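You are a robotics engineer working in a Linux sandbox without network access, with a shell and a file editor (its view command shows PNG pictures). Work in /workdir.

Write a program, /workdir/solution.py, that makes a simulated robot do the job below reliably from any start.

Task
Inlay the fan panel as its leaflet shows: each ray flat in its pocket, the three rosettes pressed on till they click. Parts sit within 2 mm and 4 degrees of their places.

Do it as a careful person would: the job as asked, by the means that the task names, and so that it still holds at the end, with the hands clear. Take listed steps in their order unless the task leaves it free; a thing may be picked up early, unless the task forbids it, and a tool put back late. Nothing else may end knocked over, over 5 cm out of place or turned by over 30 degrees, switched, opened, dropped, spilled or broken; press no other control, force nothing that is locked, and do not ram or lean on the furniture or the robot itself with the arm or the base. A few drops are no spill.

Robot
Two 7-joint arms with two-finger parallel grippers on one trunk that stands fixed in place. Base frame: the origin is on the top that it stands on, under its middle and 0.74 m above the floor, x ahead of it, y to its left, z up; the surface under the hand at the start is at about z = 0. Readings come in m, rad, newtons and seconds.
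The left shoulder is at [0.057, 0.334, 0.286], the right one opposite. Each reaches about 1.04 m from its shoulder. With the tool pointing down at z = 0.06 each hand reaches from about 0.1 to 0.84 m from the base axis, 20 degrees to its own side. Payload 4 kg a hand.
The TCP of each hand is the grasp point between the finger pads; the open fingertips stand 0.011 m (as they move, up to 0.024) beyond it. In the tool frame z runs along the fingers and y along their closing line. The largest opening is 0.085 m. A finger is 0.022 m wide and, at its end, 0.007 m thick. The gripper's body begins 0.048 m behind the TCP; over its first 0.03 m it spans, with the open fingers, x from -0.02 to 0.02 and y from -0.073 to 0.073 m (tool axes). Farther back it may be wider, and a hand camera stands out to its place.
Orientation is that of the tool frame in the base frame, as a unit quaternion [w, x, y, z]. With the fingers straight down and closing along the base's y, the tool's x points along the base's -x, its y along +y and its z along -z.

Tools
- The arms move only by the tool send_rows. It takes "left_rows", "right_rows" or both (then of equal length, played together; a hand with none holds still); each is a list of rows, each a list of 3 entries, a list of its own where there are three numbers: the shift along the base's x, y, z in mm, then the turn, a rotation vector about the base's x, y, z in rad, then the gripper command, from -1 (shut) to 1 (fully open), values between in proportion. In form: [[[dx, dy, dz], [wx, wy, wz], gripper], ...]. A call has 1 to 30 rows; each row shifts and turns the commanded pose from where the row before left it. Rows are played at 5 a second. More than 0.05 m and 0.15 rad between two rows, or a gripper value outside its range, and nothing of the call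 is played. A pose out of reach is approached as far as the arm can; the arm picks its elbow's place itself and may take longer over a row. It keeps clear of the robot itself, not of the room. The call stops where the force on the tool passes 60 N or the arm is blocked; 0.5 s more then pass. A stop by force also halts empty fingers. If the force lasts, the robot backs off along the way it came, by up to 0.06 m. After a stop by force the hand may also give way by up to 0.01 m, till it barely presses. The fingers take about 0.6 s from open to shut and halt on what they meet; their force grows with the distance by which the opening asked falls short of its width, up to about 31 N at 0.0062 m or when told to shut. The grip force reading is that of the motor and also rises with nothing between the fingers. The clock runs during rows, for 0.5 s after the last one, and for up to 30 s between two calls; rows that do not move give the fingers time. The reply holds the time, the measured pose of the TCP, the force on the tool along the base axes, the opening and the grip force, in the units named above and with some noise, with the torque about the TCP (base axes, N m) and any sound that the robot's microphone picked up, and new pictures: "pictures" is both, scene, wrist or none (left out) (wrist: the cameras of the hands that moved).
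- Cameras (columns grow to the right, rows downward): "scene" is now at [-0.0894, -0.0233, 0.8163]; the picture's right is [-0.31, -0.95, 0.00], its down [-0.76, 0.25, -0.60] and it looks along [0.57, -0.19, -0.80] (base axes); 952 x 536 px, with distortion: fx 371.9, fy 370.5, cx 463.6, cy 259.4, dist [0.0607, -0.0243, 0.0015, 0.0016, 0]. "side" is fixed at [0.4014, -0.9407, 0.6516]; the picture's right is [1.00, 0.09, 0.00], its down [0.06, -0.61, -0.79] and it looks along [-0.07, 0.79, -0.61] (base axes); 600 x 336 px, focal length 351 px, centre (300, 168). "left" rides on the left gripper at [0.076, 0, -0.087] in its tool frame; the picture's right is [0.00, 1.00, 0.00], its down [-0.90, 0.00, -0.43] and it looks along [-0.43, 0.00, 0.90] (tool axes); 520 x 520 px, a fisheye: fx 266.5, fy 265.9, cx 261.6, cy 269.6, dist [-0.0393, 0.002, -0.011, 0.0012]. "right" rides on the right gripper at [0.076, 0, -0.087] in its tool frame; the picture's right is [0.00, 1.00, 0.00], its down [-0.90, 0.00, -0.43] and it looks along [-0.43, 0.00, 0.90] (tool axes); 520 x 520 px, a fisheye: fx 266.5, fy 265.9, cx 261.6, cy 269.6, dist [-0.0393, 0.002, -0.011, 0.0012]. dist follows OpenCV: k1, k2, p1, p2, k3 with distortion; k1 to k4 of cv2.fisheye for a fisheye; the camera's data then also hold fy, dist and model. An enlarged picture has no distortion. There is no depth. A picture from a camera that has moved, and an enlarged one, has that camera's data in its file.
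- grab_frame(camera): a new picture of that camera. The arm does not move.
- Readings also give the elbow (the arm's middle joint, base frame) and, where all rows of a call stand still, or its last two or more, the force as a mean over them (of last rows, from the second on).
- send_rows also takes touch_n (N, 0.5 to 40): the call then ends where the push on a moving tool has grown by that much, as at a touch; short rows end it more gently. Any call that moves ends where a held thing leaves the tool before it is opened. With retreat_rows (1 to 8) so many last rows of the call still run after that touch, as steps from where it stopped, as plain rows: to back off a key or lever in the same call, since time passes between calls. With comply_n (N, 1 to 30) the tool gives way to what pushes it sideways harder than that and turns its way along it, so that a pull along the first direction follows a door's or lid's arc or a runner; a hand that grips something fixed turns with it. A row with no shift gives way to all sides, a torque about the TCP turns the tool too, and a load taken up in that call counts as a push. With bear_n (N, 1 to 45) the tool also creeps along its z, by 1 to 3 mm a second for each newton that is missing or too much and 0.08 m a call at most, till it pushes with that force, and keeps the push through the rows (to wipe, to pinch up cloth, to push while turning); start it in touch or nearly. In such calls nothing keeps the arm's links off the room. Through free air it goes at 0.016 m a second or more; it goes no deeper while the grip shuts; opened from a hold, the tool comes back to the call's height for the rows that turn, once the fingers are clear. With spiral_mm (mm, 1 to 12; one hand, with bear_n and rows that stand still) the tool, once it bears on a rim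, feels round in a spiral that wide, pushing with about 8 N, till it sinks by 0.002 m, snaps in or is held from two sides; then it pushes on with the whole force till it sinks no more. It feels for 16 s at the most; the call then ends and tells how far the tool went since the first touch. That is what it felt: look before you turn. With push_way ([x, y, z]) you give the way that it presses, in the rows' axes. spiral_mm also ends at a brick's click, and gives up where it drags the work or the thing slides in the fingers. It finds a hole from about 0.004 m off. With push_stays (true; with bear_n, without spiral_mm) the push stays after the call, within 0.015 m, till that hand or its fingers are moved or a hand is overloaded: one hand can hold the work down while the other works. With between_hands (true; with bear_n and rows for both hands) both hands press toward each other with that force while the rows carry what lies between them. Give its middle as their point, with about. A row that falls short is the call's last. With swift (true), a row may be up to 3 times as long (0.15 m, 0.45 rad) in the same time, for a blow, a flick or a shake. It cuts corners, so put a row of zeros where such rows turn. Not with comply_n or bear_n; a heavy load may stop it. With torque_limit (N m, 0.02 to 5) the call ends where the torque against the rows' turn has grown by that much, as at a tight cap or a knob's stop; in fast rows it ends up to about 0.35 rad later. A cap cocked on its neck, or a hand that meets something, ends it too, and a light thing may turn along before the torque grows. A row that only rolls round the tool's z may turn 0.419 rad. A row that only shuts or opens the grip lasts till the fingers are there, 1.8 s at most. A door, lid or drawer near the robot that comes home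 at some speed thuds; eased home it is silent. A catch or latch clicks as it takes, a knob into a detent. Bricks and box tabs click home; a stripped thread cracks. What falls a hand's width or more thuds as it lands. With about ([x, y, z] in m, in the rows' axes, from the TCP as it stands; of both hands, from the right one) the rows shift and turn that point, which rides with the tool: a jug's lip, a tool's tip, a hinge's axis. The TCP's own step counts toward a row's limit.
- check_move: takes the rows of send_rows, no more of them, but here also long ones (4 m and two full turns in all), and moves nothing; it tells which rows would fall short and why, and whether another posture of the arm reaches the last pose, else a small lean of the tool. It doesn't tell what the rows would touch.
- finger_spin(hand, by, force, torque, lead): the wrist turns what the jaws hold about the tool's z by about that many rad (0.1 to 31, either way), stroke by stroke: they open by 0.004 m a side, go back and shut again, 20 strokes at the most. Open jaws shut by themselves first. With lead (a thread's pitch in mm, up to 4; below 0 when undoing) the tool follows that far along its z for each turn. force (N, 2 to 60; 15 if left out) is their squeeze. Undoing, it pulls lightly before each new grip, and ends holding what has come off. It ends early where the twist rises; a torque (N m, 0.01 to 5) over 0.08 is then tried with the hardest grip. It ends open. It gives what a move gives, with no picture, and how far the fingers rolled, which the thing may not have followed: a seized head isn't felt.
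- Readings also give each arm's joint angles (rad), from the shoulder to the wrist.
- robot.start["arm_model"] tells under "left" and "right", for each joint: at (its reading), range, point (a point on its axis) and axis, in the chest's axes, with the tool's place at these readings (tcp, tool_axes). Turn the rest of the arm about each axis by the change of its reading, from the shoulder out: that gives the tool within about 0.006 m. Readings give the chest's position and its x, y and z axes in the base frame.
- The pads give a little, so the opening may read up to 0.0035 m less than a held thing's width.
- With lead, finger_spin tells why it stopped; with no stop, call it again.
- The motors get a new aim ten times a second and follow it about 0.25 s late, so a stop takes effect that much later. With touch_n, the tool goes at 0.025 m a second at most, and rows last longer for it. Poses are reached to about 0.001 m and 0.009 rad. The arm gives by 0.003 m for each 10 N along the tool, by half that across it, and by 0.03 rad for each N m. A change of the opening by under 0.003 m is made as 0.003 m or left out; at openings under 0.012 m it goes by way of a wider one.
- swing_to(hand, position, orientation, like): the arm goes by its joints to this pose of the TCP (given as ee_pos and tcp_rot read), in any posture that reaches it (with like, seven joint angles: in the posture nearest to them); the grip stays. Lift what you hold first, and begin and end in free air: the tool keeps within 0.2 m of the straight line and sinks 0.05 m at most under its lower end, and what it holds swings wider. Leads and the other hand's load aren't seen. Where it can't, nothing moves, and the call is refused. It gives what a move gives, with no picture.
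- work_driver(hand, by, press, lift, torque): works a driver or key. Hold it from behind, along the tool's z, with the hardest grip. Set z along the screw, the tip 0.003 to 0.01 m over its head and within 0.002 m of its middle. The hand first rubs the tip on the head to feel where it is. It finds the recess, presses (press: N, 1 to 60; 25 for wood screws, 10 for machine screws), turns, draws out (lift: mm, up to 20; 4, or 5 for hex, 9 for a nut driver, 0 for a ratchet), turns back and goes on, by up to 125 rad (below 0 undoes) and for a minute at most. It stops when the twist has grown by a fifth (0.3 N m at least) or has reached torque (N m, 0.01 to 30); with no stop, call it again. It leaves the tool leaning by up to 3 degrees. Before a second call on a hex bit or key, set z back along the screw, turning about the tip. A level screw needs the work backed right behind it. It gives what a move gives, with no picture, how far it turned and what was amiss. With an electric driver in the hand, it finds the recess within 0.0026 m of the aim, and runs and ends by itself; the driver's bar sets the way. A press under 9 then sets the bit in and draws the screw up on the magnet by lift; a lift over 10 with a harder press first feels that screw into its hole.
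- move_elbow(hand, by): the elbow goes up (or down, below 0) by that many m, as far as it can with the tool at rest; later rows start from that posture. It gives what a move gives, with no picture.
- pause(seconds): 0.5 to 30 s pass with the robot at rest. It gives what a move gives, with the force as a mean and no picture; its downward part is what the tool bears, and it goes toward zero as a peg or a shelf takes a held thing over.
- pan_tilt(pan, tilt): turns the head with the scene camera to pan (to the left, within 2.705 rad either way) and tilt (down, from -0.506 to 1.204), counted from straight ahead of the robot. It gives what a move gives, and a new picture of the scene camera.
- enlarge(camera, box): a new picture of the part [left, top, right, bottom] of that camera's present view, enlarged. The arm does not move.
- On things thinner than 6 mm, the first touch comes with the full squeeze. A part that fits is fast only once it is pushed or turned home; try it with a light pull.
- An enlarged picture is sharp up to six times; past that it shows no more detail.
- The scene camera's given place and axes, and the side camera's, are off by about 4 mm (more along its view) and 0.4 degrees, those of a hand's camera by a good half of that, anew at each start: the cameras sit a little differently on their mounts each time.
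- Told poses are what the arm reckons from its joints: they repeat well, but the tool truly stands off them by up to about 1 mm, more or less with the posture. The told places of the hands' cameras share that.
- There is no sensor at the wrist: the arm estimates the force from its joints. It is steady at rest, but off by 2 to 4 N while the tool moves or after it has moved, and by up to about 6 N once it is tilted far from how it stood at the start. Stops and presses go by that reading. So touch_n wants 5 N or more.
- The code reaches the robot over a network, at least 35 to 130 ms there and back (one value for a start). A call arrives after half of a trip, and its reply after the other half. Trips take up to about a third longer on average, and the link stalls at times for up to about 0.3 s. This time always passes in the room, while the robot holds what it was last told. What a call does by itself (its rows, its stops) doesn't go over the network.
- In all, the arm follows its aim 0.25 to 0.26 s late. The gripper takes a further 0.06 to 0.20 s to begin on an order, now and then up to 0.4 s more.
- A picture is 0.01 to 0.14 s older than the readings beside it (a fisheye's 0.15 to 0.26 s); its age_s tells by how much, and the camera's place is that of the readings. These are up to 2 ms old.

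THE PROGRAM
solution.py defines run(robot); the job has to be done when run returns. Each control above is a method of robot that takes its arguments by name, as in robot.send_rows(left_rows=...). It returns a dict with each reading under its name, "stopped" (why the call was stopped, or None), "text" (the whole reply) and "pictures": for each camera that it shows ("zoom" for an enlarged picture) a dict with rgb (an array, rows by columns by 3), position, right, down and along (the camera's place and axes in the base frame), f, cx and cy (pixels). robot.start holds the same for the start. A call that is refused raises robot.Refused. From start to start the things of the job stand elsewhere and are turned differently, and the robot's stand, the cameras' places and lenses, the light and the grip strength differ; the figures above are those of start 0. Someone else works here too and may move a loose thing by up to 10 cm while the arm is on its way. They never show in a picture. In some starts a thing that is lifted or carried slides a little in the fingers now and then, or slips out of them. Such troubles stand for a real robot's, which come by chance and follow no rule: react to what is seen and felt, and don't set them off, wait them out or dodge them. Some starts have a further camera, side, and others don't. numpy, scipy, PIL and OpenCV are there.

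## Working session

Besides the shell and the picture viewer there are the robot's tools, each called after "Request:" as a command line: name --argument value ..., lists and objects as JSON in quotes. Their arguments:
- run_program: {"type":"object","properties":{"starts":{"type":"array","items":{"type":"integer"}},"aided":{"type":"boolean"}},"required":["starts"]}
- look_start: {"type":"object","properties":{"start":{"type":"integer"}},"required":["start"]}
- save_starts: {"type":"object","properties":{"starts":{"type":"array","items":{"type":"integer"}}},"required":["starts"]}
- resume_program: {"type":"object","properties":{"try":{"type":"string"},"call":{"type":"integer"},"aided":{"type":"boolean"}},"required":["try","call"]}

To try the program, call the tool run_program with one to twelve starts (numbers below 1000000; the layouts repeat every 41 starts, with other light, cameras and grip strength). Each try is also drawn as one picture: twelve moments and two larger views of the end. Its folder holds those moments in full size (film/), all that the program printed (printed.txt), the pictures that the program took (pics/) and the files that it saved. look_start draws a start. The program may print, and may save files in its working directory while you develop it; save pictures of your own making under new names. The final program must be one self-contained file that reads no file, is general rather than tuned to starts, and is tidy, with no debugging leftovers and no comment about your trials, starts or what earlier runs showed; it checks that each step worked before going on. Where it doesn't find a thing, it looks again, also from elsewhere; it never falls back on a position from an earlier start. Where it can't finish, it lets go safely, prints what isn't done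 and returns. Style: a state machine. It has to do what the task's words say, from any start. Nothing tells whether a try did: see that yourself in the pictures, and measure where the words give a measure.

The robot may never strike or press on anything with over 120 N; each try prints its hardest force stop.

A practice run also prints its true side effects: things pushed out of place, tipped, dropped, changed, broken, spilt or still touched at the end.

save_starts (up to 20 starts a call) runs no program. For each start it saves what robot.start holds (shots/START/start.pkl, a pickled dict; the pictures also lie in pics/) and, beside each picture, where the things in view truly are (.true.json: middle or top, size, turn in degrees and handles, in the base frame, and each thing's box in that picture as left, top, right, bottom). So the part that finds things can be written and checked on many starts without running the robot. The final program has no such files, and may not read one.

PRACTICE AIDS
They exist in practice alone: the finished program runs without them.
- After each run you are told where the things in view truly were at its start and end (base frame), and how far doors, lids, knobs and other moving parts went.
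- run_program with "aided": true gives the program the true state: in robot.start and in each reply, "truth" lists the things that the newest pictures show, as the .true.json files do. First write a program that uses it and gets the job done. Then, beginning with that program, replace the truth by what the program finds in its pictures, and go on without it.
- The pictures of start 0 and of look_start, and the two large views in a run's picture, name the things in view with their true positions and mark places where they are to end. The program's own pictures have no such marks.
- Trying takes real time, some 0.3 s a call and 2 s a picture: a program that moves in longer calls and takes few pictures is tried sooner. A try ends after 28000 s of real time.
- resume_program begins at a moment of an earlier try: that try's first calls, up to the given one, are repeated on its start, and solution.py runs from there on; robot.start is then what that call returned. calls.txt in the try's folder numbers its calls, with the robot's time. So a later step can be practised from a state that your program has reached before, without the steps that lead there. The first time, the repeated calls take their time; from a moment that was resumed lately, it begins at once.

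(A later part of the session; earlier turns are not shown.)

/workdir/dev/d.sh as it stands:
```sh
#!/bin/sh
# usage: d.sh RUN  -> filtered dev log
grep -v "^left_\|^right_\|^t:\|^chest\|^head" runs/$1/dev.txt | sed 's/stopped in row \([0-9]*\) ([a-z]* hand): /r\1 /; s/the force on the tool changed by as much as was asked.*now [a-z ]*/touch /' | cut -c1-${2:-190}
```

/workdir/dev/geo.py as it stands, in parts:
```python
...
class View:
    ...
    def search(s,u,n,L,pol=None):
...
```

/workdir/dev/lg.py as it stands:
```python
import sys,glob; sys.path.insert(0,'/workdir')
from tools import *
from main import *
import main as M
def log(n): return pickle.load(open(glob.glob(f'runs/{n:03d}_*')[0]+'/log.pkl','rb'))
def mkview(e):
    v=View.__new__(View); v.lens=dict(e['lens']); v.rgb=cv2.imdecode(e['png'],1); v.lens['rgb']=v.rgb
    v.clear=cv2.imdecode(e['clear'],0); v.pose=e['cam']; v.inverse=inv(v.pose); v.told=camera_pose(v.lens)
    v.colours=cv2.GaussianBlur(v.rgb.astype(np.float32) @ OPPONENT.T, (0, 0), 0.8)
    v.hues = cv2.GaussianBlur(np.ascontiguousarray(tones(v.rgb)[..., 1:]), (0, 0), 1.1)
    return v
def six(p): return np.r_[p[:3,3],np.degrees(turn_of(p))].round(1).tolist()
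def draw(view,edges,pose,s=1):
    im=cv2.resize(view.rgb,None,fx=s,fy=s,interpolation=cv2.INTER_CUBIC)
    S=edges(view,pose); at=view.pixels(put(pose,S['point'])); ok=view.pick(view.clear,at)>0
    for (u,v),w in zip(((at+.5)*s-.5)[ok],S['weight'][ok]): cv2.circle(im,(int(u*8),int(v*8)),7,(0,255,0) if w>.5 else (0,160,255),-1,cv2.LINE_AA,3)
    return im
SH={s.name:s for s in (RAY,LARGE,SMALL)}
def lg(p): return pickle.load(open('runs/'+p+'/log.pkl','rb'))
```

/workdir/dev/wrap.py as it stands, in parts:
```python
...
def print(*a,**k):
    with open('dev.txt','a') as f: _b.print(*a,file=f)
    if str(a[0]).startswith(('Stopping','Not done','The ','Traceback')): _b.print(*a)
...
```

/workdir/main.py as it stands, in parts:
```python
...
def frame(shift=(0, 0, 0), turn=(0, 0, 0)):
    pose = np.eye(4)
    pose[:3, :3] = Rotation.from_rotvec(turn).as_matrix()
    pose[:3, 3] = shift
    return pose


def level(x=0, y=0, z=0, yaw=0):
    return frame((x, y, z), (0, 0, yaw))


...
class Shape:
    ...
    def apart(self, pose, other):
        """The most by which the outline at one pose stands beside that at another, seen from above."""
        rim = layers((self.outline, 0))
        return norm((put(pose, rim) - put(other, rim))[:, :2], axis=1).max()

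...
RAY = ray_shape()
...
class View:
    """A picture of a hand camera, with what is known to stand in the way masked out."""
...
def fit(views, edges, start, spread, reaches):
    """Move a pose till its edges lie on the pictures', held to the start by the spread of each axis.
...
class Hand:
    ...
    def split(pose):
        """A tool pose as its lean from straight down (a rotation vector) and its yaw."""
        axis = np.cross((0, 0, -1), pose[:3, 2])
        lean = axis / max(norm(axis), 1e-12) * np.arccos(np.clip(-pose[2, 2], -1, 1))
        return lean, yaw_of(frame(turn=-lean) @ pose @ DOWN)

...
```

Request:
resume_program --try "017_start5" --call 1

```text
start 5: the program ran to its end; ended at 110 s after 662 calls; force stops 0; side effects: none; picture: runs/018_start5/film.png
truly, at the start (base frame, m): fan panel middle [0.301, -0.004, 0.021], turned 170.0 degrees; walnut ray middle [0.355, 0.29, 0.021], turned -90.0 degrees; lime ray middle [0.245, -0.283, 0.021], turned 90.0 degrees; cherry ray middle [0.235, 0.29, 0.021], turned -90.0 degrees; lime ray middle [0.415, 0.29, 0.021], turned 90.0 degrees; walnut ray middle [0.385, -0.283, 0.021], turned 90.0 degrees; lime ray middle [0.479, -0.351, 0.021], turned -104.0 degrees; cherry ray middle [0.315, -0.283, 0.021], turned -90.0 degrees; lime ray middle [0.295, 0.29, 0.021], turned 90.0 degrees; walnut ray middle [0.475, 0.29, 0.021], turned -90.0 degrees; large rosette middle [0.348, -0.418, 0.02], turned -19.0 degrees; small rosette middle [0.392, 0.411, 0.02], turned -173.0 degrees; small rosette middle [0.318, 0.39, 0.02], turned -93.0 degrees; duster middle [0.557, 0.542, 0.018], its own corners [[0.616, 0.599, 0.003], [0.659, 0.522, 0.007], [0.42, 0.49, 0.001], [0.588, 0.615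, 0.009]], 31% lying open; fan panel leaflet middle [0.623, -0.043, 0.133], turned -90.0 degrees; ray board middle [0.355, 0.335, 0.005], turned -90.0 degrees
truly, at the end (base frame, m): fan panel middle [0.301, -0.004, 0.021], turned 170.0 degrees; walnut ray middle [0.355, 0.29, 0.021], turned -90.0 degrees; lime ray middle [0.245, -0.283, 0.021], turned 90.0 degrees; cherry ray middle [0.235, 0.29, 0.021], turned -90.0 degrees; lime ray middle [0.415, 0.29, 0.021], turned 90.0 degrees; walnut ray middle [0.385, -0.283, 0.021], turned 90.0 degrees; lime ray middle [0.479, -0.351, 0.021], turned -104.0 degrees; cherry ray middle [0.315, -0.283, 0.021], turned -90.0 degrees; lime ray middle [0.295, 0.29, 0.021], turned 90.0 degrees; walnut ray middle [0.475, 0.29, 0.021], turned -90.0 degrees; large rosette middle [0.348, -0.418, 0.02], turned -19.0 degrees; small rosette middle [0.392, 0.411, 0.02], turned -173.0 degrees; small rosette middle [0.318, 0.39, 0.02], turned -93.0 degrees; ray board middle [0.355, 0.335, 0.005], turned -90.0 degrees; fan panel leaflet middle [0.623, -0.043, 0.133], turned -90.0 degrees; orange t-shirt middle [0.291, 0.577, 0.043], its own corners (two of the hem, then the upper outer ends) [[0.3, 0.483, 0.004], [0.274, 0.587, 0.002], [0.419, 0.497, 0.011], [0.225, 0.512, 0.001]], the middle of its top edge [0.324, 0.687, 0.004], 12% lying open
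220, 360, 344]) (440, 'reach', [250, 360, 344])
 lean 15 z 105 (280, 'arm', [150, 200, 404]) (320, 'reach', [185, 240, 404]) (440, 'reach', [220, 360, 404]) (440, 'reach', [250, 360, 404])
 lean 26 z 45 (280, 'reach', [150, 144, 324]) (320, 'reach', [185, 184, 324]) (500, 'reach', [220, 364, 324]) (500, 'reach', [250, 364, 324])
 lean 26 z 105 (300, 'reach', [150, 164, 384]) (320, 'reach', [185, 184, 384]) (500, 'reach', [220, 364, 384]) (500, 'reach', [250, 364, 384])
out True [0.1982, 0.519, 0.636] [-0.913, 0.583, 0.456, 1.456, -0.265, 1.168, 2.346]
 lean 0 z 45 (240, 'arm', [150, 240, 355]) (300, 'reach', [185, 300, 355]) (360, 'reach', [220, 360, 355]) (360, 'reach', [250, 360, 355])
 lean 0 z 105 (240, 'arm', [150, 240, 415]) (300, 'reach', [185, 300, 415]) (360, 'reach', [220, 360, 415]) (360, 'reach', [250, 360, 415])
 lean 15 z 45 (260, 'arm', [150, 180, 344]) (320, 'reach', [185, 240, 344]) (440, 'reach', [220, 360, 344]) (440, 'reach', [250, 360, 344])
 lean 15 z 105 (260, 'arm', [150, 180, 404]) (320, 'reach', [185, 240, 404]) (440, 'reach', [220, 360, 404]) (440, 'reach', [250, 360, 404])
 lean 26 z 45 (280, 'reach', [150, 144, 324]) (320, 'reach', [185, 184, 324]) (500, 'reach', [220, 364, 324]) (500, 'reach', [250, 364, 324])
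 lean 26 z 105 (300, 'reach', [150, 164, 384]) (320, 'reach', [185, 184, 384]) (500, 'reach', [220, 364, 384]) (500, 'reach', [250, 364, 384])
far True [0.157, 0.5952, 0.5981] [-1.196, 0.728, 0.559, 1.148, -0.374, 1.36, 2.255]
 lean 0 z 45 (240, 'arm', [150, 240, 355]) (300, 'reach', [185, 300, 355]) (360, 'reach', [220, 360, 355]) (360, 'reach', [250, 360, 355])
 lean 0 z 105 (240, 'arm', [150, 240, 415]) (300, 'reach', [185, 300, 415]) (360, 'reach', [220, 360, 415]) (360, 'reach', [250, 360, 415])
 lean 15 z 45 (280, 'arm', [150, 200, 344]) (320, 'reach', [185, 240, 344]) (440, 'reach', [220, 360, 344]) (440, 'reach', [250, 360, 344])
 lean 15 z 105 (280, 'arm', [150, 200, 404]) (320, 'reach', [185, 240, 404]) (440, 'reach', [220, 360, 404]) (440, 'reach', [250, 360, 404])
 lean 26 z 45 (280, 'reach', [150, 144, 324]) (320, 'reach', [185, 184, 324]) (500, 'reach', [220, 364, 324]) (500, 'reach', [250, 364, 324])
 lean 26 z 105 (300, 'reach', [150, 164, 384]) (320, 'reach', [185, 184, 384]) (500, 'reach', [220, 364, 384]) (500, 'reach', [250, 364, 384])
right hand would fall short: row 2 (row 2: joint 4 at its end (1 is at the shoulder); short by 0.022 m and 0.017 rad; another posture of the arm reaches the last pose)
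```

```bash
cd /workdir && cat > dev/t_seat.py <<'E'
from lg import *
class H: pass
def unmasked(e):
    h=H(); h.pose=e['hand']['pose']; h.opening=e['hand']['opening']; h.camera_error=e['hand']['error']
    pic=dict(e['lens']); pic['rgb']=cv2.imdecode(e['png'],1); return View(pic,h)
def up(axis,deg,pivot,shift): return frame(shift)@frame(pivot,np.radians(deg)*np.array(axis))@frame(-np.array(pivot,float))
bad={'seated':np.eye(4),'top':level(0,1.5,7),'narrow':up((0,1,0),3.2,(62,0,0),(-2.5,0,0)),'wide':up((0,1,0),-3.2,(-62,0,0),(2,0,0)),'side':up((1,0,0),14,(0,-12,0),(0,1.5,0))}
for run in sys.argv[1:]:
    L=lg(run); res={k:[] for k in bad}
    for n,e in enumerate(L):
        if e['state']=='check' and e['kind']=='ray':
            v=unmasked(L[n-1])
            for k,b in bad.items():
                home=e['pose']@inv(b)
                p,s=fit([v],RAY.edges,home,(2,2,0.02,0.0002,0.0002,0.02),(3,2,2))
                res[k].append(f'{s:.2f}/{RAY.apart(p,home):.1f}')
    for k in res: print(run[-6:],k.ljust(6),*res[k])
E
python3 dev/t_seat.py 017_start1 017_start3 017_start4 017_start5
echo; for r in 017_start1 017_start3 017_start4 017_start5; do python3 - $r <<'E'
import sys,re,subprocess
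L=subprocess.run(['dev/d.sh',sys.argv[1]],capture_output=True,text=True).stdout.split('\n')
out=[]
for i,l in enumerate(L):
    if re.match(r'\[\d+\] grasp',l):
        m=re.search(r'ray sup ([\d.]+).*tilt ([\d.]+)',L[i-2]); t=re.search(r'truth-est \[(.*)\].*tilt (\d+)',L[i-3])
        if m and t: out.append(f"{m[1]}:{m[2]}({t[2]})z{t[1].split()[2]}")
print(*out)
E
done
```

```text
start1 seated 0.82/0.2 0.95/0.1 0.89/1.0 0.94/0.3 0.85/0.7 0.67/0.9 0.74/0.8 0.77/1.2 0.94/0.8
start1 top    0.62/0.7 0.75/1.1 0.68/0.9 0.62/2.3 0.53/2.0 0.73/1.7 0.70/1.6 0.69/1.4 0.51/1.5
start1 narrow 0.81/2.2 0.79/2.1 0.62/2.5 0.81/2.0 0.74/2.0 0.93/2.1 0.89/2.3 0.90/2.1 0.93/2.8
start1 wide   0.72/2.4 0.74/2.1 0.65/1.7 0.67/0.9 0.64/2.2 0.75/2.8 0.71/3.0 0.75/3.3 0.95/2.0
start1 side   0.53/0.5 0.76/0.8 0.67/1.0 0.72/0.6 0.78/1.2 0.76/2.3 0.81/2.7 0.82/3.0 0.94/0.5
start3 seated 0.83/0.8 0.61/0.9 0.86/0.2 0.74/0.3 0.81/0.9 0.79/0.4 0.90/0.5 0.80/1.2 0.92/0.5
start3 top    0.59/1.7 0.65/1.1 0.57/1.4 0.38/1.7 0.67/2.0 0.74/1.7 0.74/2.0 0.75/1.6 0.47/1.6
start3 narrow 0.61/2.6 0.81/2.6 0.82/2.1 0.79/2.5 0.85/2.5 0.94/2.5 0.96/2.3 0.92/2.1 0.91/2.5
start3 wide   0.60/2.0 0.61/1.8 0.73/2.2 0.67/1.8 0.68/1.3 0.77/2.2 0.76/2.2 0.79/2.9 0.80/2.2
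start3 side   0.61/0.5 0.70/1.0 0.69/0.6 0.69/0.3 0.67/0.7 0.83/1.8 0.80/2.0 0.81/2.4 0.90/0.2
start4 seated 0.63/0.5 0.85/0.4 0.86/0.7 0.88/0.3 0.82/0.3 0.85/0.8 0.84/0.7 0.95/0.5 0.87/1.1 0.98/0.2
start4 top    0.57/2.9 0.53/1.4 0.67/1.6 0.47/1.4 0.61/2.4 0.69/1.4 0.72/1.5 0.75/1.6 0.75/1.6 0.57/2.1
start4 narrow 0.85/2.0 0.57/2.0 0.88/2.6 0.79/2.5 0.65/2.2 0.88/2.0 0.92/2.2 0.95/2.0 0.89/1.9 0.93/2.0
start4 wide   0.80/2.9 0.73/1.5 0.65/1.6 0.66/2.5 0.68/1.5 0.71/2.7 0.72/2.3 0.75/2.4 0.78/2.9 0.93/2.4
start4 side   0.65/0.7 0.73/1.0 0.74/1.7 0.85/0.3 0.75/0.7 0.80/2.4 0.77/1.9 0.85/2.4 0.82/2.6 0.95/0.9
start5 seated 0.76/0.8 0.77/0.2 0.86/0.2 0.73/0.6 0.78/0.6 0.78/0.8 0.87/0.4 1.00/0.5 0.89/1.9 0.99/0.8
start5 top    0.52/0.5 0.45/1.6 0.45/1.2 0.62/2.5 0.71/1.2 0.75/1.4 0.69/2.1 0.50/2.4 0.71/1.7 0.45/1.6
start5 narrow 0.71/2.6 0.78/2.1 0.63/2.4 0.69/2.1 0.74/2.0 0.95/2.4 0.89/2.4 0.95/1.9 0.91/3.7 0.94/2.9
start5 wide   0.67/2.2 0.56/0.5 0.58/1.2 0.60/1.2 0.60/1.5 0.75/2.4 0.70/1.8 0.77/2.5 0.98/2.3 0.90/2.0
start5 side   0.68/1.1 0.62/1.2 0.56/0.7 0.60/0.5 0.62/0.7 0.81/2.2 0.75/1.8 0.90/1.1 0.92/1.1 0.92/0.4

0.81:1.0(0)z1.3 0.86:15.8(16)z-0.2 0.94:0.7(0)z0.2 0.99:0.5(0)z0.8 0.72:0.9(0)z3.4 0.93:0.8(0)z0.6 0.99:0.3(0)z1.3 0.56:0.2(0)z1.8 1.00:0.5(0)z0.6
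0.95:0.7(0)z0.4 0.68:11.1(11)z0.7 0.89:1.0(0)z0.7 0.81:0.9(0)z1.7 0.87:1.1(0)z2.2 0.99:5.7(5)z0. 0.90:1.6(0)z-0.9 0.92:0.1(0)z0.1 0.61:1.0(0)z1.7
0.59:0.3(0)z-0.1 0.76:0.4(0)z1.5 0.59:1.2(0)z1.6 0.71:0.9(0)z0.2 0.97:0.8(0)z0.7 0.99:0.3(0)z0. 0.66:0.9(0)z2. 0.86:0.2(0)z0.6 0.95:0.7(0)z0.7 1.00:0.6(0)z1.3
0.92:0.6(0)z0.1 0.88:1.4(0)z1.5 0.77:0.5(0)z1. 0.98:0.8(0)z0.2 0.94:1.1(0)z1.1 0.99:0.3(0)z1. 1.00:0.5(0)z0.7 0.96:0.8(0)z1. 0.79:6.3(0)z0.3 0.96:1.3(0)z0.9 0.60:0.9(0)z-0.2
```

```bash
cd /workdir && wc -l main.py && sed -n 1,520p main.py
```

```text
1212 main.py
"""Inlay the fan panel: nine rays into their pockets, then three rosettes onto their pegs.

Everything is found with the hand cameras, by fitting the known shapes to the edges in a picture.
A held part and the panel are measured from the same camera place, so that the errors of arm and
camera cancel where it counts. Lengths are in mm, angles in rad, poses are 4 x 4 matrices.
"""
from contextlib import suppress
from dataclasses import dataclass
from functools import partial

import cv2
import numpy as np
from numpy.linalg import inv, norm
from scipy.optimize import least_squares
from scipy.spatial.transform import Rotation


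# ------------------------------------------------------------------ geometry

def frame(shift=(0, 0, 0), turn=(0, 0, 0)):
    pose = np.eye(4)
    pose[:3, :3] = Rotation.from_rotvec(turn).as_matrix()
    pose[:3, 3] = shift
    return pose


def level(x=0, y=0, z=0, yaw=0):
    return frame((x, y, z), (0, 0, yaw))


def raised(pose, by):
    return level(z=by) @ pose


def put(pose, points):
    return np.asarray(points, float) @ pose[:3, :3].T + pose[:3, 3]


def turn_of(pose):
    return Rotation.from_matrix(pose[:3, :3]).as_rotvec()


def yaw_of(pose):
    return np.arctan2(pose[1, 0], pose[0, 0])


def tilt_of(pose):
    return np.arccos(np.clip(pose[2, 2], -1, 1))


def wrap(angle, period=2 * np.pi):
    return (angle + period / 2) % period - period / 2


def gap(a, b):
    """Distance and angle between two poses."""
    between = inv(a) @ b
    return norm(between[:3, 3]), norm(turn_of(between))


def blend(a, b, share):
    """The pose that lies this share of the way from a to b."""
    between = inv(a) @ b
    return a @ frame(share * between[:3, 3], share * turn_of(between))


def circle(x, y, radius, count=32):
    angles = np.arange(count) * 2 * np.pi / count
    return np.c_[x + radius * np.cos(angles), y + radius * np.sin(angles)]


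def mirrored(half):
    """Anticlockwise outline from its lower half, given from the left end to the right end."""
    half = np.array(half, float)
    return np.vstack([half, half[-2:0:-1] * (1, -1)])


def inset(outline, by):
    side = np.roll(outline, -1, 0) - outline
    after = side[:, ::-1] * (-1, 1) / norm(side, axis=1, keepdims=True)
    before = np.roll(after, 1, 0)
    return outline + by * (after + before) / (1 + (after * before).sum(1, keepdims=True))


def layers(*rings):
    """Corners of a convex solid from its (outline, height) rings."""
    return np.vstack([np.c_[outline, np.full(len(outline), z)] for outline, z in rings])


def block(xs, ys, zs):
    return np.array([(x, y, z) for x in np.linspace(*xs, 3) for y in np.linspace(*ys, 3) for z in zs])


def along_sides(corners, counts):
    """Points and directions along a closed line, so many on each of its sides."""
    sides = np.roll(corners, -1, 0) - corners
    index = np.repeat(np.arange(len(corners)), counts)
    share = (np.arange(len(index)) - (np.cumsum(counts) - counts)[index] + 0.5) / counts[index]
    return corners[index] + share[:, None] * sides[index], sides[index]


ANY, DARKER_INSIDE, NEW_MATERIAL = range(3)     # what marks an edge in a picture
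EDGE = np.dtype([("point", float, 3), ("direction", float, 3), ("kind", int), ("wall", float), ("weight", float)])


def edge_samples(points, directions, kind, wall=0.0, weight=1.0):
    """Points on an edge; wall is the height of a face that rises from it to a second edge."""
    samples = np.zeros(len(points), EDGE)
    for name, value in zip(EDGE.names, (points, directions, kind, wall, weight)):
        samples[name] = value
    return samples


# ------------------------------------------------------------------ the kit

DOWN = np.diag([-1.0, 1.0, -1.0, 1.0])      # the tool pointing down, at no yaw
FINGER_REACH = 23.5                         # nearly shut fingertips, beyond the TCP
PART_HEIGHT = 23.0
BOARD_TOP, POCKET_FLOOR, PANEL_TOP, HUB_TOP, PEG_HEIGHT = 9.0, 20.0, 27.0, 32.0, 10.0


@dataclass(eq=False)
class Shape:
    """A part in its own frame, whose origin is the middle of its underside."""
    name: str
    outline: np.ndarray
    body: list              # convex solids
    wall: float             # the height of the body's upright side
    handle: np.ndarray      # the ridge or boss that the fingers take
    width: float            # of the handle where it is taken
    shoulder: float         # the height down to which the fingertips may go
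    entry: float            # how far over its home it first meets the panel
    petals: int             # 1 for a ray

    def edges(self, view, pose):
        """Samples of the silhouettes of body and handle."""
        solids = self.body + [self.handle]
        covered = view.cover([put(pose, solid) for solid in solids])
        found = []
        for solid in solids:
            pixels = view.pixels(put(pose, solid))
            hull = cv2.convexHull(pixels.astype(np.float32), returnPoints=False)[:, 0]
            lengths = norm(np.roll(pixels[hull], -1, 0) - pixels[hull], axis=1)
            points, directions = along_sides(solid[hull], np.ceil(lengths / 5).astype(int).clip(0, 150))
            at, outward = view.across(pose, points, directions)
            outer = view.pick(covered, at + 2.5 * outward) == 0
            samples = edge_samples(points, directions, np.where(outer, NEW_MATERIAL, ANY),
                                   (self.wall - points[:, 2]).clip(0), np.where(outer, 1.0, 0.4))
            found.append(samples[points[:, 2] > self.shoulder + 3 if solid is self.handle else outer])
        return np.concatenate(found)

    def solids(self, pose):
        return [put(pose, solid) for solid in self.body + [self.handle]]

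    def apart(self, pose, other):
        """The most by which the outline at one pose stands beside that at another, seen from above."""
        rim = layers((self.outline, 0))
        return norm((put(pose, rim) - put(other, rim))[:, :2], axis=1).max()

    def grips(self):
        """(lean in degrees, pose of the tool in the part's frame) for each way to take the handle."""
        headings = (0, np.pi) if self.petals == 1 else np.arange(12) * np.pi / 6
        for heading in headings:
            for lean in (0, 5, -5, 10, -10, 15, -15, 20, -20, 26, -26):
                tool = level(yaw=heading) @ frame(turn=(0, np.radians(lean), 0)) @ DOWN
                along = 0 if self.petals > 1 else np.clip(18 + 50 * tool[0, 2], 18, 36)
                tip = (along, 0, self.shoulder + 8 * abs(np.sin(np.radians(lean))))
                yield lean, frame(tip) @ tool @ level(z=-FINGER_REACH)


def ray_shape():
    outline = mirrored([(-62.5, 0), (-57.95, -5.36), (36.35, -21.97), (54.6, -17.1), (62.5, 0)])
    plate = layers((inset(outline, 1.2), 0), (outline, 2), (outline, 10), (inset(outline, 1.6), 12))
    ridge = layers(*[(circle(x, 0, radius - less, 12), z) for x, radius in ((-21.5, 5.5), (38.2, 10.5))
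                     for z, less in ((12, 0), (20.3, 0), (22, 0.4), (PART_HEIGHT, 3))])
    return Shape("ray", outline, [plate], 10, ridge, width=20, shoulder=13.2, entry=PANEL_TOP - POCKET_FLOOR, petals=1)


def rosette_shape(name, petals, radii, boss):
    angles = np.linspace(-1, 1, 9) * np.pi / petals
    radii = np.r_[radii[:0:-1], radii]
    rims = [np.c_[radii * np.cos(angles + turn), radii * np.sin(angles + turn)]
            for turn in np.arange(petals) * 2 * np.pi / petals]
    wedges = [np.vstack([rim, np.roll(rim[[0, -1]], 1, 0) * -0.2]) for rim in rims]
    knob = layers(*[(circle(0, 0, boss * share), z)
                    for z, share in ((4.5, 1), (17.6, 1), (21, 0.72), (PART_HEIGHT, 0.35))])
    return Shape(name, np.vstack(rims), [layers((wedge, 0), (wedge, 4.5)) for wedge in wedges], 4.5, knob,
                 width=2 * boss, shoulder=9.8, entry=PEG_HEIGHT, petals=petals)


RAY = ray_shape()
LARGE = rosette_shape("large rosette", 12, [47.1, 46.7, 45.5, 43.6, 41.5], 15.0)
SMALL = rosette_shape("small rosette", 8, [21.15, 20.95, 20.4, 19.6, 18.6], 9.6)

# The panel's frame has its origin on the table under the hub; the fan opens toward +y.
POCKET_ANGLES = np.radians(np.arange(10, 180, 20))
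POCKET = mirrored([(36.44, 0), (41.38, -5.84), (136.11, -22.51), (154.61, -17.49), (162.8, 0)])
PANEL_OUTLINE = np.vstack([circle(0, 0, 176, 120)[:61], [(-184, 0), (-184, -52), (184, -52), (184, 0)]])
PANEL_MIDDLE = (0, 60, PANEL_TOP)


def rim_samples(corners, kind):
    lengths = norm(np.roll(corners, -1, 0) - corners, axis=1)
    return edge_samples(*along_sides(corners, np.ceil(lengths / 3).astype(int)), kind)


POCKET_RIMS = [rim_samples(put(level(yaw=angle), layers((POCKET, PANEL_TOP))), DARKER_INSIDE)
               for angle in POCKET_ANGLES]
HUB_RIM = rim_samples(layers((circle(0, 0, 30, 48), HUB_TOP)), ANY)
PANEL_RIM = rim_samples(layers((PANEL_OUTLINE, PANEL_TOP)), NEW_MATERIAL)


def panel_edges(view, pose, inlaid=()):
    """Samples of the rims of hub and pockets and of the panel's silhouette, where no inlaid part hides them."""
    rim = PANEL_RIM.copy()
    facing = np.cross(rim["direction"], put(inv(pose), view.pose[:3, 3]) - rim["point"])[:, 2] < 0
    rim["point"][facing, 2], rim["wall"][facing] = 0, PANEL_TOP
    samples = np.concatenate(POCKET_RIMS + [HUB_RIM, rim])
    hidden = view.cover([solid for place in inlaid for solid in place.shape.solids(pose @ place.pose)], margin=2)
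    return samples[view.pick(hidden, view.pixels(put(pose, samples["point"]))) == 0]


@dataclass(eq=False)
class Place:
    """Where a part belongs, in the panel's frame."""
    name: str
    step: int               # in the leaflet
    shape: Shape
    wood: str
    pose: np.ndarray
    filled: bool = False
    attempts: int = 0

    def poses(self, panel):
        """The poses of the part at home, one for each petal that may point along the panel."""
        petals = self.shape.petals
        return [panel @ self.pose @ level(yaw=2 * np.pi * k / petals) for k in range(petals)]

    def miss(self, panel, pose):
        """How far a part at this pose is from home: sideways, upward, and its angle."""
        home = min(self.poses(panel), key=lambda home: gap(home, pose)[1])
        off = inv(home) @ pose
        return norm(off[:2, 3]), off[2, 3], norm(turn_of(off))


def leaflet_places():
    woods = "walnut lime cherry lime walnut lime cherry lime walnut".split()
    steps = {"walnut": 2, "cherry": 3, "lime": 4}
    places = [Place(f"{wood} ray in pocket {k + 1}", steps[wood], RAY, wood,
                    level(yaw=angle) @ level(99.7, 0, POCKET_FLOOR))
              for k, (wood, angle) in enumerate(zip(woods, POCKET_ANGLES))]
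    places.append(Place("large rosette", 5, LARGE, "cherry", level(0, 0, HUB_TOP)))
    places += [Place(f"{side} small rosette", 6, SMALL, "walnut", level(x, -27, PANEL_TOP))
               for side, x in (("right", 158), ("left", -158))]
    return places


@dataclass(eq=False)
class Part:
    shape: Shape
    wood: str
    pose: np.ndarray
    support: float = 0.0    # the share of its outline that the picture bore out


# ------------------------------------------------------------------ seeing

# Tones (log green, log red/green, log green/blue), counted from that of the oak panel.
TONES = {"walnut": (-0.7, 0.04, -0.28), "cherry": (-0.35, 0.25, -0.03), "lime": (0.24, -0.12, -0.22),
         "oak": (-0.1, 0.0, 0.0), "shaded oak": (-0.7, 0.05, 0.08), "table": (-0.2, -0.41, -0.28),
         "board": (-0.05, -0.28, -0.5), "paper": (0.5, -0.17, -0.36), "grey": (-1.0, -0.19, -0.39),
         "yellow": (0.1, 0.0, 0.7)}
TONE_SPREAD = (0.35, 0.06, 0.1)
OPPONENT = np.array([[0.3, 0.5, 0.2], [1.2, -1.2, 0], [0.5, 0.5, -1.0]], np.float32)
NUDGES = [frame(nudge[:3], nudge[3:]) for nudge in 1e-4 * np.eye(6)]
CELL = 3.0                                  # mm for each cell of a view from above


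def tones(rgb):
    logs = np.log(np.asarray(rgb, np.float32) + 4)
    return np.stack([logs[..., 1], logs[..., 0] - logs[..., 1], logs[..., 1] - logs[..., 2]], -1)


def unlikeness(seen, material):
    return (((seen - TONES[material]) / TONE_SPREAD) ** 2).sum(-1)


def likeness(rgb, oak):
    """For each material, how likely it is that the colours show it."""
    seen = tones(rgb) - oak
    misfit = np.array([unlikeness(seen, material) for material in TONES])
    weights = np.exp((misfit.min(0) - misfit) / 2)
    return dict(zip(TONES, (weights / weights.sum(0)).astype(np.float32)))


def camera_pose(picture):
    axes = np.array([picture["right"], picture["down"], picture["along"]], float).T
    return frame(1000 * np.array(picture["position"]), Rotation.from_matrix(axes).as_rotvec())


def project(lens, points):
    """Pixels of points that are given in the camera's frame."""
    flat = points[..., :2] / np.maximum(points[..., 2:], 1.0)
    if lens.get("model") == "fisheye":
        radius = np.maximum(norm(flat, axis=-1, keepdims=True), 1e-9)
        angle = np.arctan(radius).clip(0, 1.25)
        flat = flat / radius * angle * np.polyval([*lens["dist"][::-1], 1], angle ** 2)
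    return flat * (lens["f"], lens.get("fy", lens["f"])) + (lens["cx"], lens["cy"])


def gripper_solids(tool, opening):
    """Blocks that hold the fingers and their links at this opening."""
    half = opening / 2
    tip = 24 - 52.5 * (1 - np.sqrt(1 - ((half - 4.8) / 57.15) ** 2))
    blocks = [block((-12, 12), (half - 1, half + 8), (tip - 40, tip + 1)),
              block((-9, 9), (half, half + 15), (tip - 40, tip - 3)),
              block((-15, 15), (half - 1, half + 22), (tip - 52, tip - 32)),
              block((-21, 21), (half / 2 + 5, half / 2 + 28), (-75, tip - 47)),
              block((-21, 21), (half / 2 + 28, half / 2 + 52), (-75, tip - 47)),
              block((-30, 38), (0, 45), (-90, -66))]
    blocks += [corners * (1, -1, 1) for corners in blocks]
    return [put(tool, corners) for corners in blocks]


class View:
    """A picture of a hand camera, with what is known to stand in the way masked out."""

    def __init__(self, picture, hand):
        self.lens = picture
        self.rgb = np.ascontiguousarray(picture["rgb"])
        self.told = camera_pose(picture)
        self.pose = self.told @ hand.camera_error
        self.inverse = inv(self.pose)
        self.colours = cv2.GaussianBlur(self.rgb.astype(np.float32) @ OPPONENT.T, (0, 0), 0.8)
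        self.hues = cv2.GaussianBlur(np.ascontiguousarray(tones(self.rgb)[..., 1:]), (0, 0), 1.1)
        height, width = self.rgb.shape[:2]
        self.clear = np.zeros((height, width), np.uint8)
        self.clear[4:-4, 4:-4] = 1
        if picture.get("model") == "fisheye":
            rows, columns = np.ogrid[:height, :width]
            self.clear[np.hypot(columns - picture["cx"], rows - picture["cy"]) > 0.93 * picture["f"]] = 0
        self.hide(gripper_solids(hand.pose, hand.opening))

    def pixels(self, points):
        return project(self.lens, put(self.inverse, points))

    def pick(self, image, pixels):
        """The image's values at these pixels; 0 outside of it."""
        height, width = image.shape[:2]
        columns, rows = np.rint(pixels).astype(int).T
        inside = (columns >= 0) & (columns < width) & (rows >= 0) & (rows < height)
        return image[rows.clip(0, height - 1), columns.clip(0, width - 1)] * inside

    def cover(self, solids, margin=0):
        """A mask of the convex solids, grown by so many pixels."""
        mask = np.zeros_like(self.clear)
        for solid in solids:
            hull = cv2.convexHull(np.rint(self.pixels(solid).clip(-4000, 4000) * 4).astype(np.int32))
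            cv2.fillConvexPoly(mask, hull, 1, shift=2)
        return cv2.dilate(mask, np.ones((2 * margin + 1,) * 2, np.uint8))

    def hide(self, solids):
        self.clear[self.cover(solids, margin=3) > 0] = 0

    def across(self, pose, points, directions):
        """Where points of a line appear, and the line's normal there."""
        at = self.pixels(put(pose, points))
        step = directions / norm(directions, axis=1, keepdims=True) * 0.05
        tangent = self.pixels(put(pose, points + step)) - at
        return at, tangent[:, ::-1] * (1, -1) / (norm(tangent, axis=1, keepdims=True) + 1e-12)

    @staticmethod
    def slopes(image, at, normal, offsets):
        """The image's change along each normal, at each of the offsets."""
        tangent = normal[:, ::-1] * (-1, 1)
        offsets = np.r_[offsets[0] - 0.5, offsets, offsets[-1] + 0.5]
        grid = (at[:, None, None] + offsets[:, None, None] * normal[:, None, None]
                + np.arange(-2, 3)[:, None] * tangent[:, None, None]).reshape(len(at), -1, 2)
        profile = cv2.remap(image, grid.astype(np.float32), None, cv2.INTER_CUBIC,
                            borderMode=cv2.BORDER_REPLICATE).reshape(len(at), len(offsets), 5, -1).mean(2)
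        return profile[:, 2:] - profile[:, :-2]

    def seek(self, pose, samples, reach):
        """The samples in sight, how each shifts with the pose, and the offset and strength of its edge."""
        at, normal = self.across(pose, samples["point"], samples["direction"])
        seen = self.pick(self.clear, at) > 0
        samples, at, normal = samples[seen], at[seen], normal[seen]
        if len(samples) < 25:
            return None
        offsets = np.arange(-reach - 0.5, reach + 0.51, 0.5)
        kind = samples["kind"][:, None]
        slope = self.slopes(self.colours, at, normal, offsets)
        size = np.where(kind == DARKER_INSIDE, (-slope[..., 0]).clip(0), norm(slope, axis=2))
        wall_top = self.pixels(put(pose, samples["point"] + samples["wall"][:, None] * (0, 0, 1)))
        hue, second = (norm(self.slopes(self.hues, line, normal, offsets), axis=2) for line in (at, wall_top))
        merit = np.where(kind == NEW_MATERIAL, np.sqrt(size) * (hue + np.minimum(second, 2 * hue)), size)
        before, peak, after = size[:, :-2], size[:, 1:-1], size[:, 2:]
        merit = merit[:, 1:-1] * (peak > before) * (peak >= after) * np.exp(-0.5 * (offsets[1:-1] / reach) ** 2)
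        best = np.arange(len(at)), merit.argmax(1)
        fine = 0.25 * (before - after)[best] / np.minimum((before - 2 * peak + after)[best], -1e-6)
        real = (merit[best] > 0) & ((kind[:, 0] != NEW_MATERIAL) | (hue[:, 1:-1][best] > 0.012))
        shifts = [((self.pixels(put(pose @ nudge, samples["point"])) - at) * normal).sum(1) / 1e-4 for nudge in NUDGES]
        return samples, np.stack(shifts, 1), offsets[1:-1][best[1]] + fine.clip(-0.5, 0.5), peak[best] * real

    def from_above(self, z):
        """The picture laid on the level z: colours, where they count, and each cell's place."""
        span = np.arange(-1.05, 1.05, CELL / (self.pose[2, 3] - z)) * (self.pose[2, 3] - z)
        xs, ys = np.meshgrid(span + self.pose[0, 3], span + self.pose[1, 3])
        places = np.stack([xs, ys, np.full_like(xs, z)], -1)
        grid = self.pixels(places).astype(np.float32)
        rgb = cv2.remap(cv2.GaussianBlur(self.rgb, (0, 0), 0.7), grid, None, cv2.INTER_LINEAR)
        return rgb, cv2.remap(self.clear, grid, None, cv2.INTER_NEAREST).astype(np.float32), places


def fit(views, edges, start, spread, reaches):
    """Move a pose till its edges lie on the pictures', held to the start by the spread of each axis.

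    Gives the pose and the share of the visible outline that has an edge under it, in the worst view.
    """
    pose, support = start, 0.0
    prior = np.diag(1 / np.square(spread, dtype=float))
    for reach in reaches:
        found = [view.seek(pose, edges(view, pose), reach) for view in views]
        if None in found:
            return start, 0.0
        samples, slopes, offset, strength = map(np.concatenate, zip(*found))
        drift = inv(start) @ pose
        pull = prior @ np.r_[drift[:3, 3], turn_of(drift)]
        step = np.zeros(6)
        for scale in np.maximum(reach * np.array([1, 0.5, 0.3, 0.2, 0.2]), 0.4):
            weight = samples["weight"] * (strength / 8).clip(0, 1) / (1 + ((offset - slopes @ step) / scale) ** 2)
            weighted = slopes.T * weight / max(1.0, scale) ** 2
            step = np.linalg.solve(weighted @ slopes + prior, weighted @ offset - pull)
        pose = pose @ frame(step[:3], step[3:])
        support = min(np.average((np.abs(offset - slopes @ step) < 0.9) & (strength > 2.5),
                                 weights=samples["weight"] ** 3) for samples, slopes, offset, strength in found)
    return pose, support


def best_of(fits):
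    return max(fits, key=lambda fitted: fitted[1])


def matches(mask, valid, outline, angles, cell, border):
    """For each cell, how well the outline set there encloses the mask, and at which of the angles."""
    half = int((norm(outline, axis=1).max() + border) / cell) + 2
    evidence = ((mask - 0.3) * valid).astype(np.float32)
    best, turned = np.full(mask.shape, -1, np.float32), np.zeros(mask.shape)
    for angle in angles:
        corners = put(level(yaw=angle), layers((outline, 0)))[:, :2] / cell + half
        inside = cv2.fillPoly(np.zeros((2 * half + 1,) * 2, np.uint8), [np.rint(corners * 8).astype(np.int32)],
                              1, shift=3)
        distance = cv2.distanceTransform(1 - inside, cv2.DIST_L2, 3) * cell
        around = (distance > 0) & (distance <= border)
        score = cv2.filter2D(evidence, -1, inside / inside.sum() - around / around.sum(),
                             borderType=cv2.BORDER_CONSTANT)
        turned[score > best] = angle
        best = np.maximum(best, score)
    return best, turned


def fit_panel(view, guess, inlaid=(), spread=(10, 10, 0.1, 0.001, 0.001, 0.1), reaches=(6, 4, 2, 2)):
    """The panel's pose near the guess, and its support."""
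    return fit([view], partial(panel_edges, inlaid=inlaid), guess, spread, reaches)


def find_panel(view, inlaid):
    """The panel's pose wherever it lies in the view, or None."""
    rgb, valid, places = (image[::2, ::2] for image in view.from_above(PANEL_TOP))
    warmth = tones(rgb)[..., 1:].sum(-1)
    wooden = np.clip((warmth - np.percentile(warmth[valid > 0], 15) - 0.2) / 0.15, 0, 1)
    score, turned = matches(wooden, valid, PANEL_OUTLINE - PANEL_MIDDLE[:2], np.radians(np.arange(0, 360, 4)),
                            2 * CELL, 16)
    cell = np.unravel_index(score.argmax(), score.shape)
    guess = level(*places[cell], turned[cell]) @ frame(np.negative(PANEL_MIDDLE))
    spread = (20, 20, 5, 0.01, 0.01, 0.1)
    near, _ = fit_panel(view, guess, inlaid, spread, (10, 8, 6, 4))
    pose, support = best_of(fit_panel(view, near @ level(yaw=np.radians(20 * pockets)), inlaid, spread)
                            for pockets in range(-4, 5))
    return pose if support > 0.75 else None


def find_leaflet(views, oak):
    """The middle of the leaflet's foot, a wide edge with paper behind it and none before, or None."""
    best = 0.45, None
    kernel = np.zeros((int(LEAFLET_WIDTH / CELL) | 1, 25), np.float32)
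    kernel[:, 14:] = 1 / kernel[:, 14:].size
    for view in views:
        rgb, valid, places = view.from_above(0)
        paper = likeness(rgb, oak)["paper"] * valid
        behind, before = (cv2.filter2D(paper, -1, side, borderType=cv2.BORDER_CONSTANT)
                          for side in (kernel, kernel[:, ::-1].copy()))
        score = behind - before
        cell = np.unravel_index(score.argmax(), score.shape)
        if score[cell] > best[0]:
            best = score[cell], places[cell]
    return best[1]


def wood_at(view, shape, pose, oak):
    """The wood that the view shows on a part at this pose, or None."""
    spots = np.vstack([layers((shape.outline * share, 10)) for share in (0.2, 0.35, 0.5, 0.65, 0.8)])
    pixels = view.pixels(put(pose, spots))
    columns, rows = np.rint(pixels[view.pick(view.clear, pixels) > 0]).astype(int).T
    if len(rows) < 5:
        return None
    seen = tones(np.median(view.rgb[rows, columns], 0)) - oak
    misfit, wood = min((unlikeness(seen, wood), wood) for wood in ("walnut", "cherry", "lime"))
    return wood if misfit < 12 else None


def on_panel(panel, point, margin=0.0):
    x, y, _ = put(inv(panel), point)
    return cv2.pointPolygonTest(PANEL_OUTLINE.astype(np.float32), (x, y), True) > -margin


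def find_parts(view, kinds, oak, panel):
    """The parts of these (shape, wood) kinds that a wide view shows."""
    rgb, valid, places = view.from_above(BOARD_TOP + 11)
    masks, parts = likeness(rgb, oak), []
```

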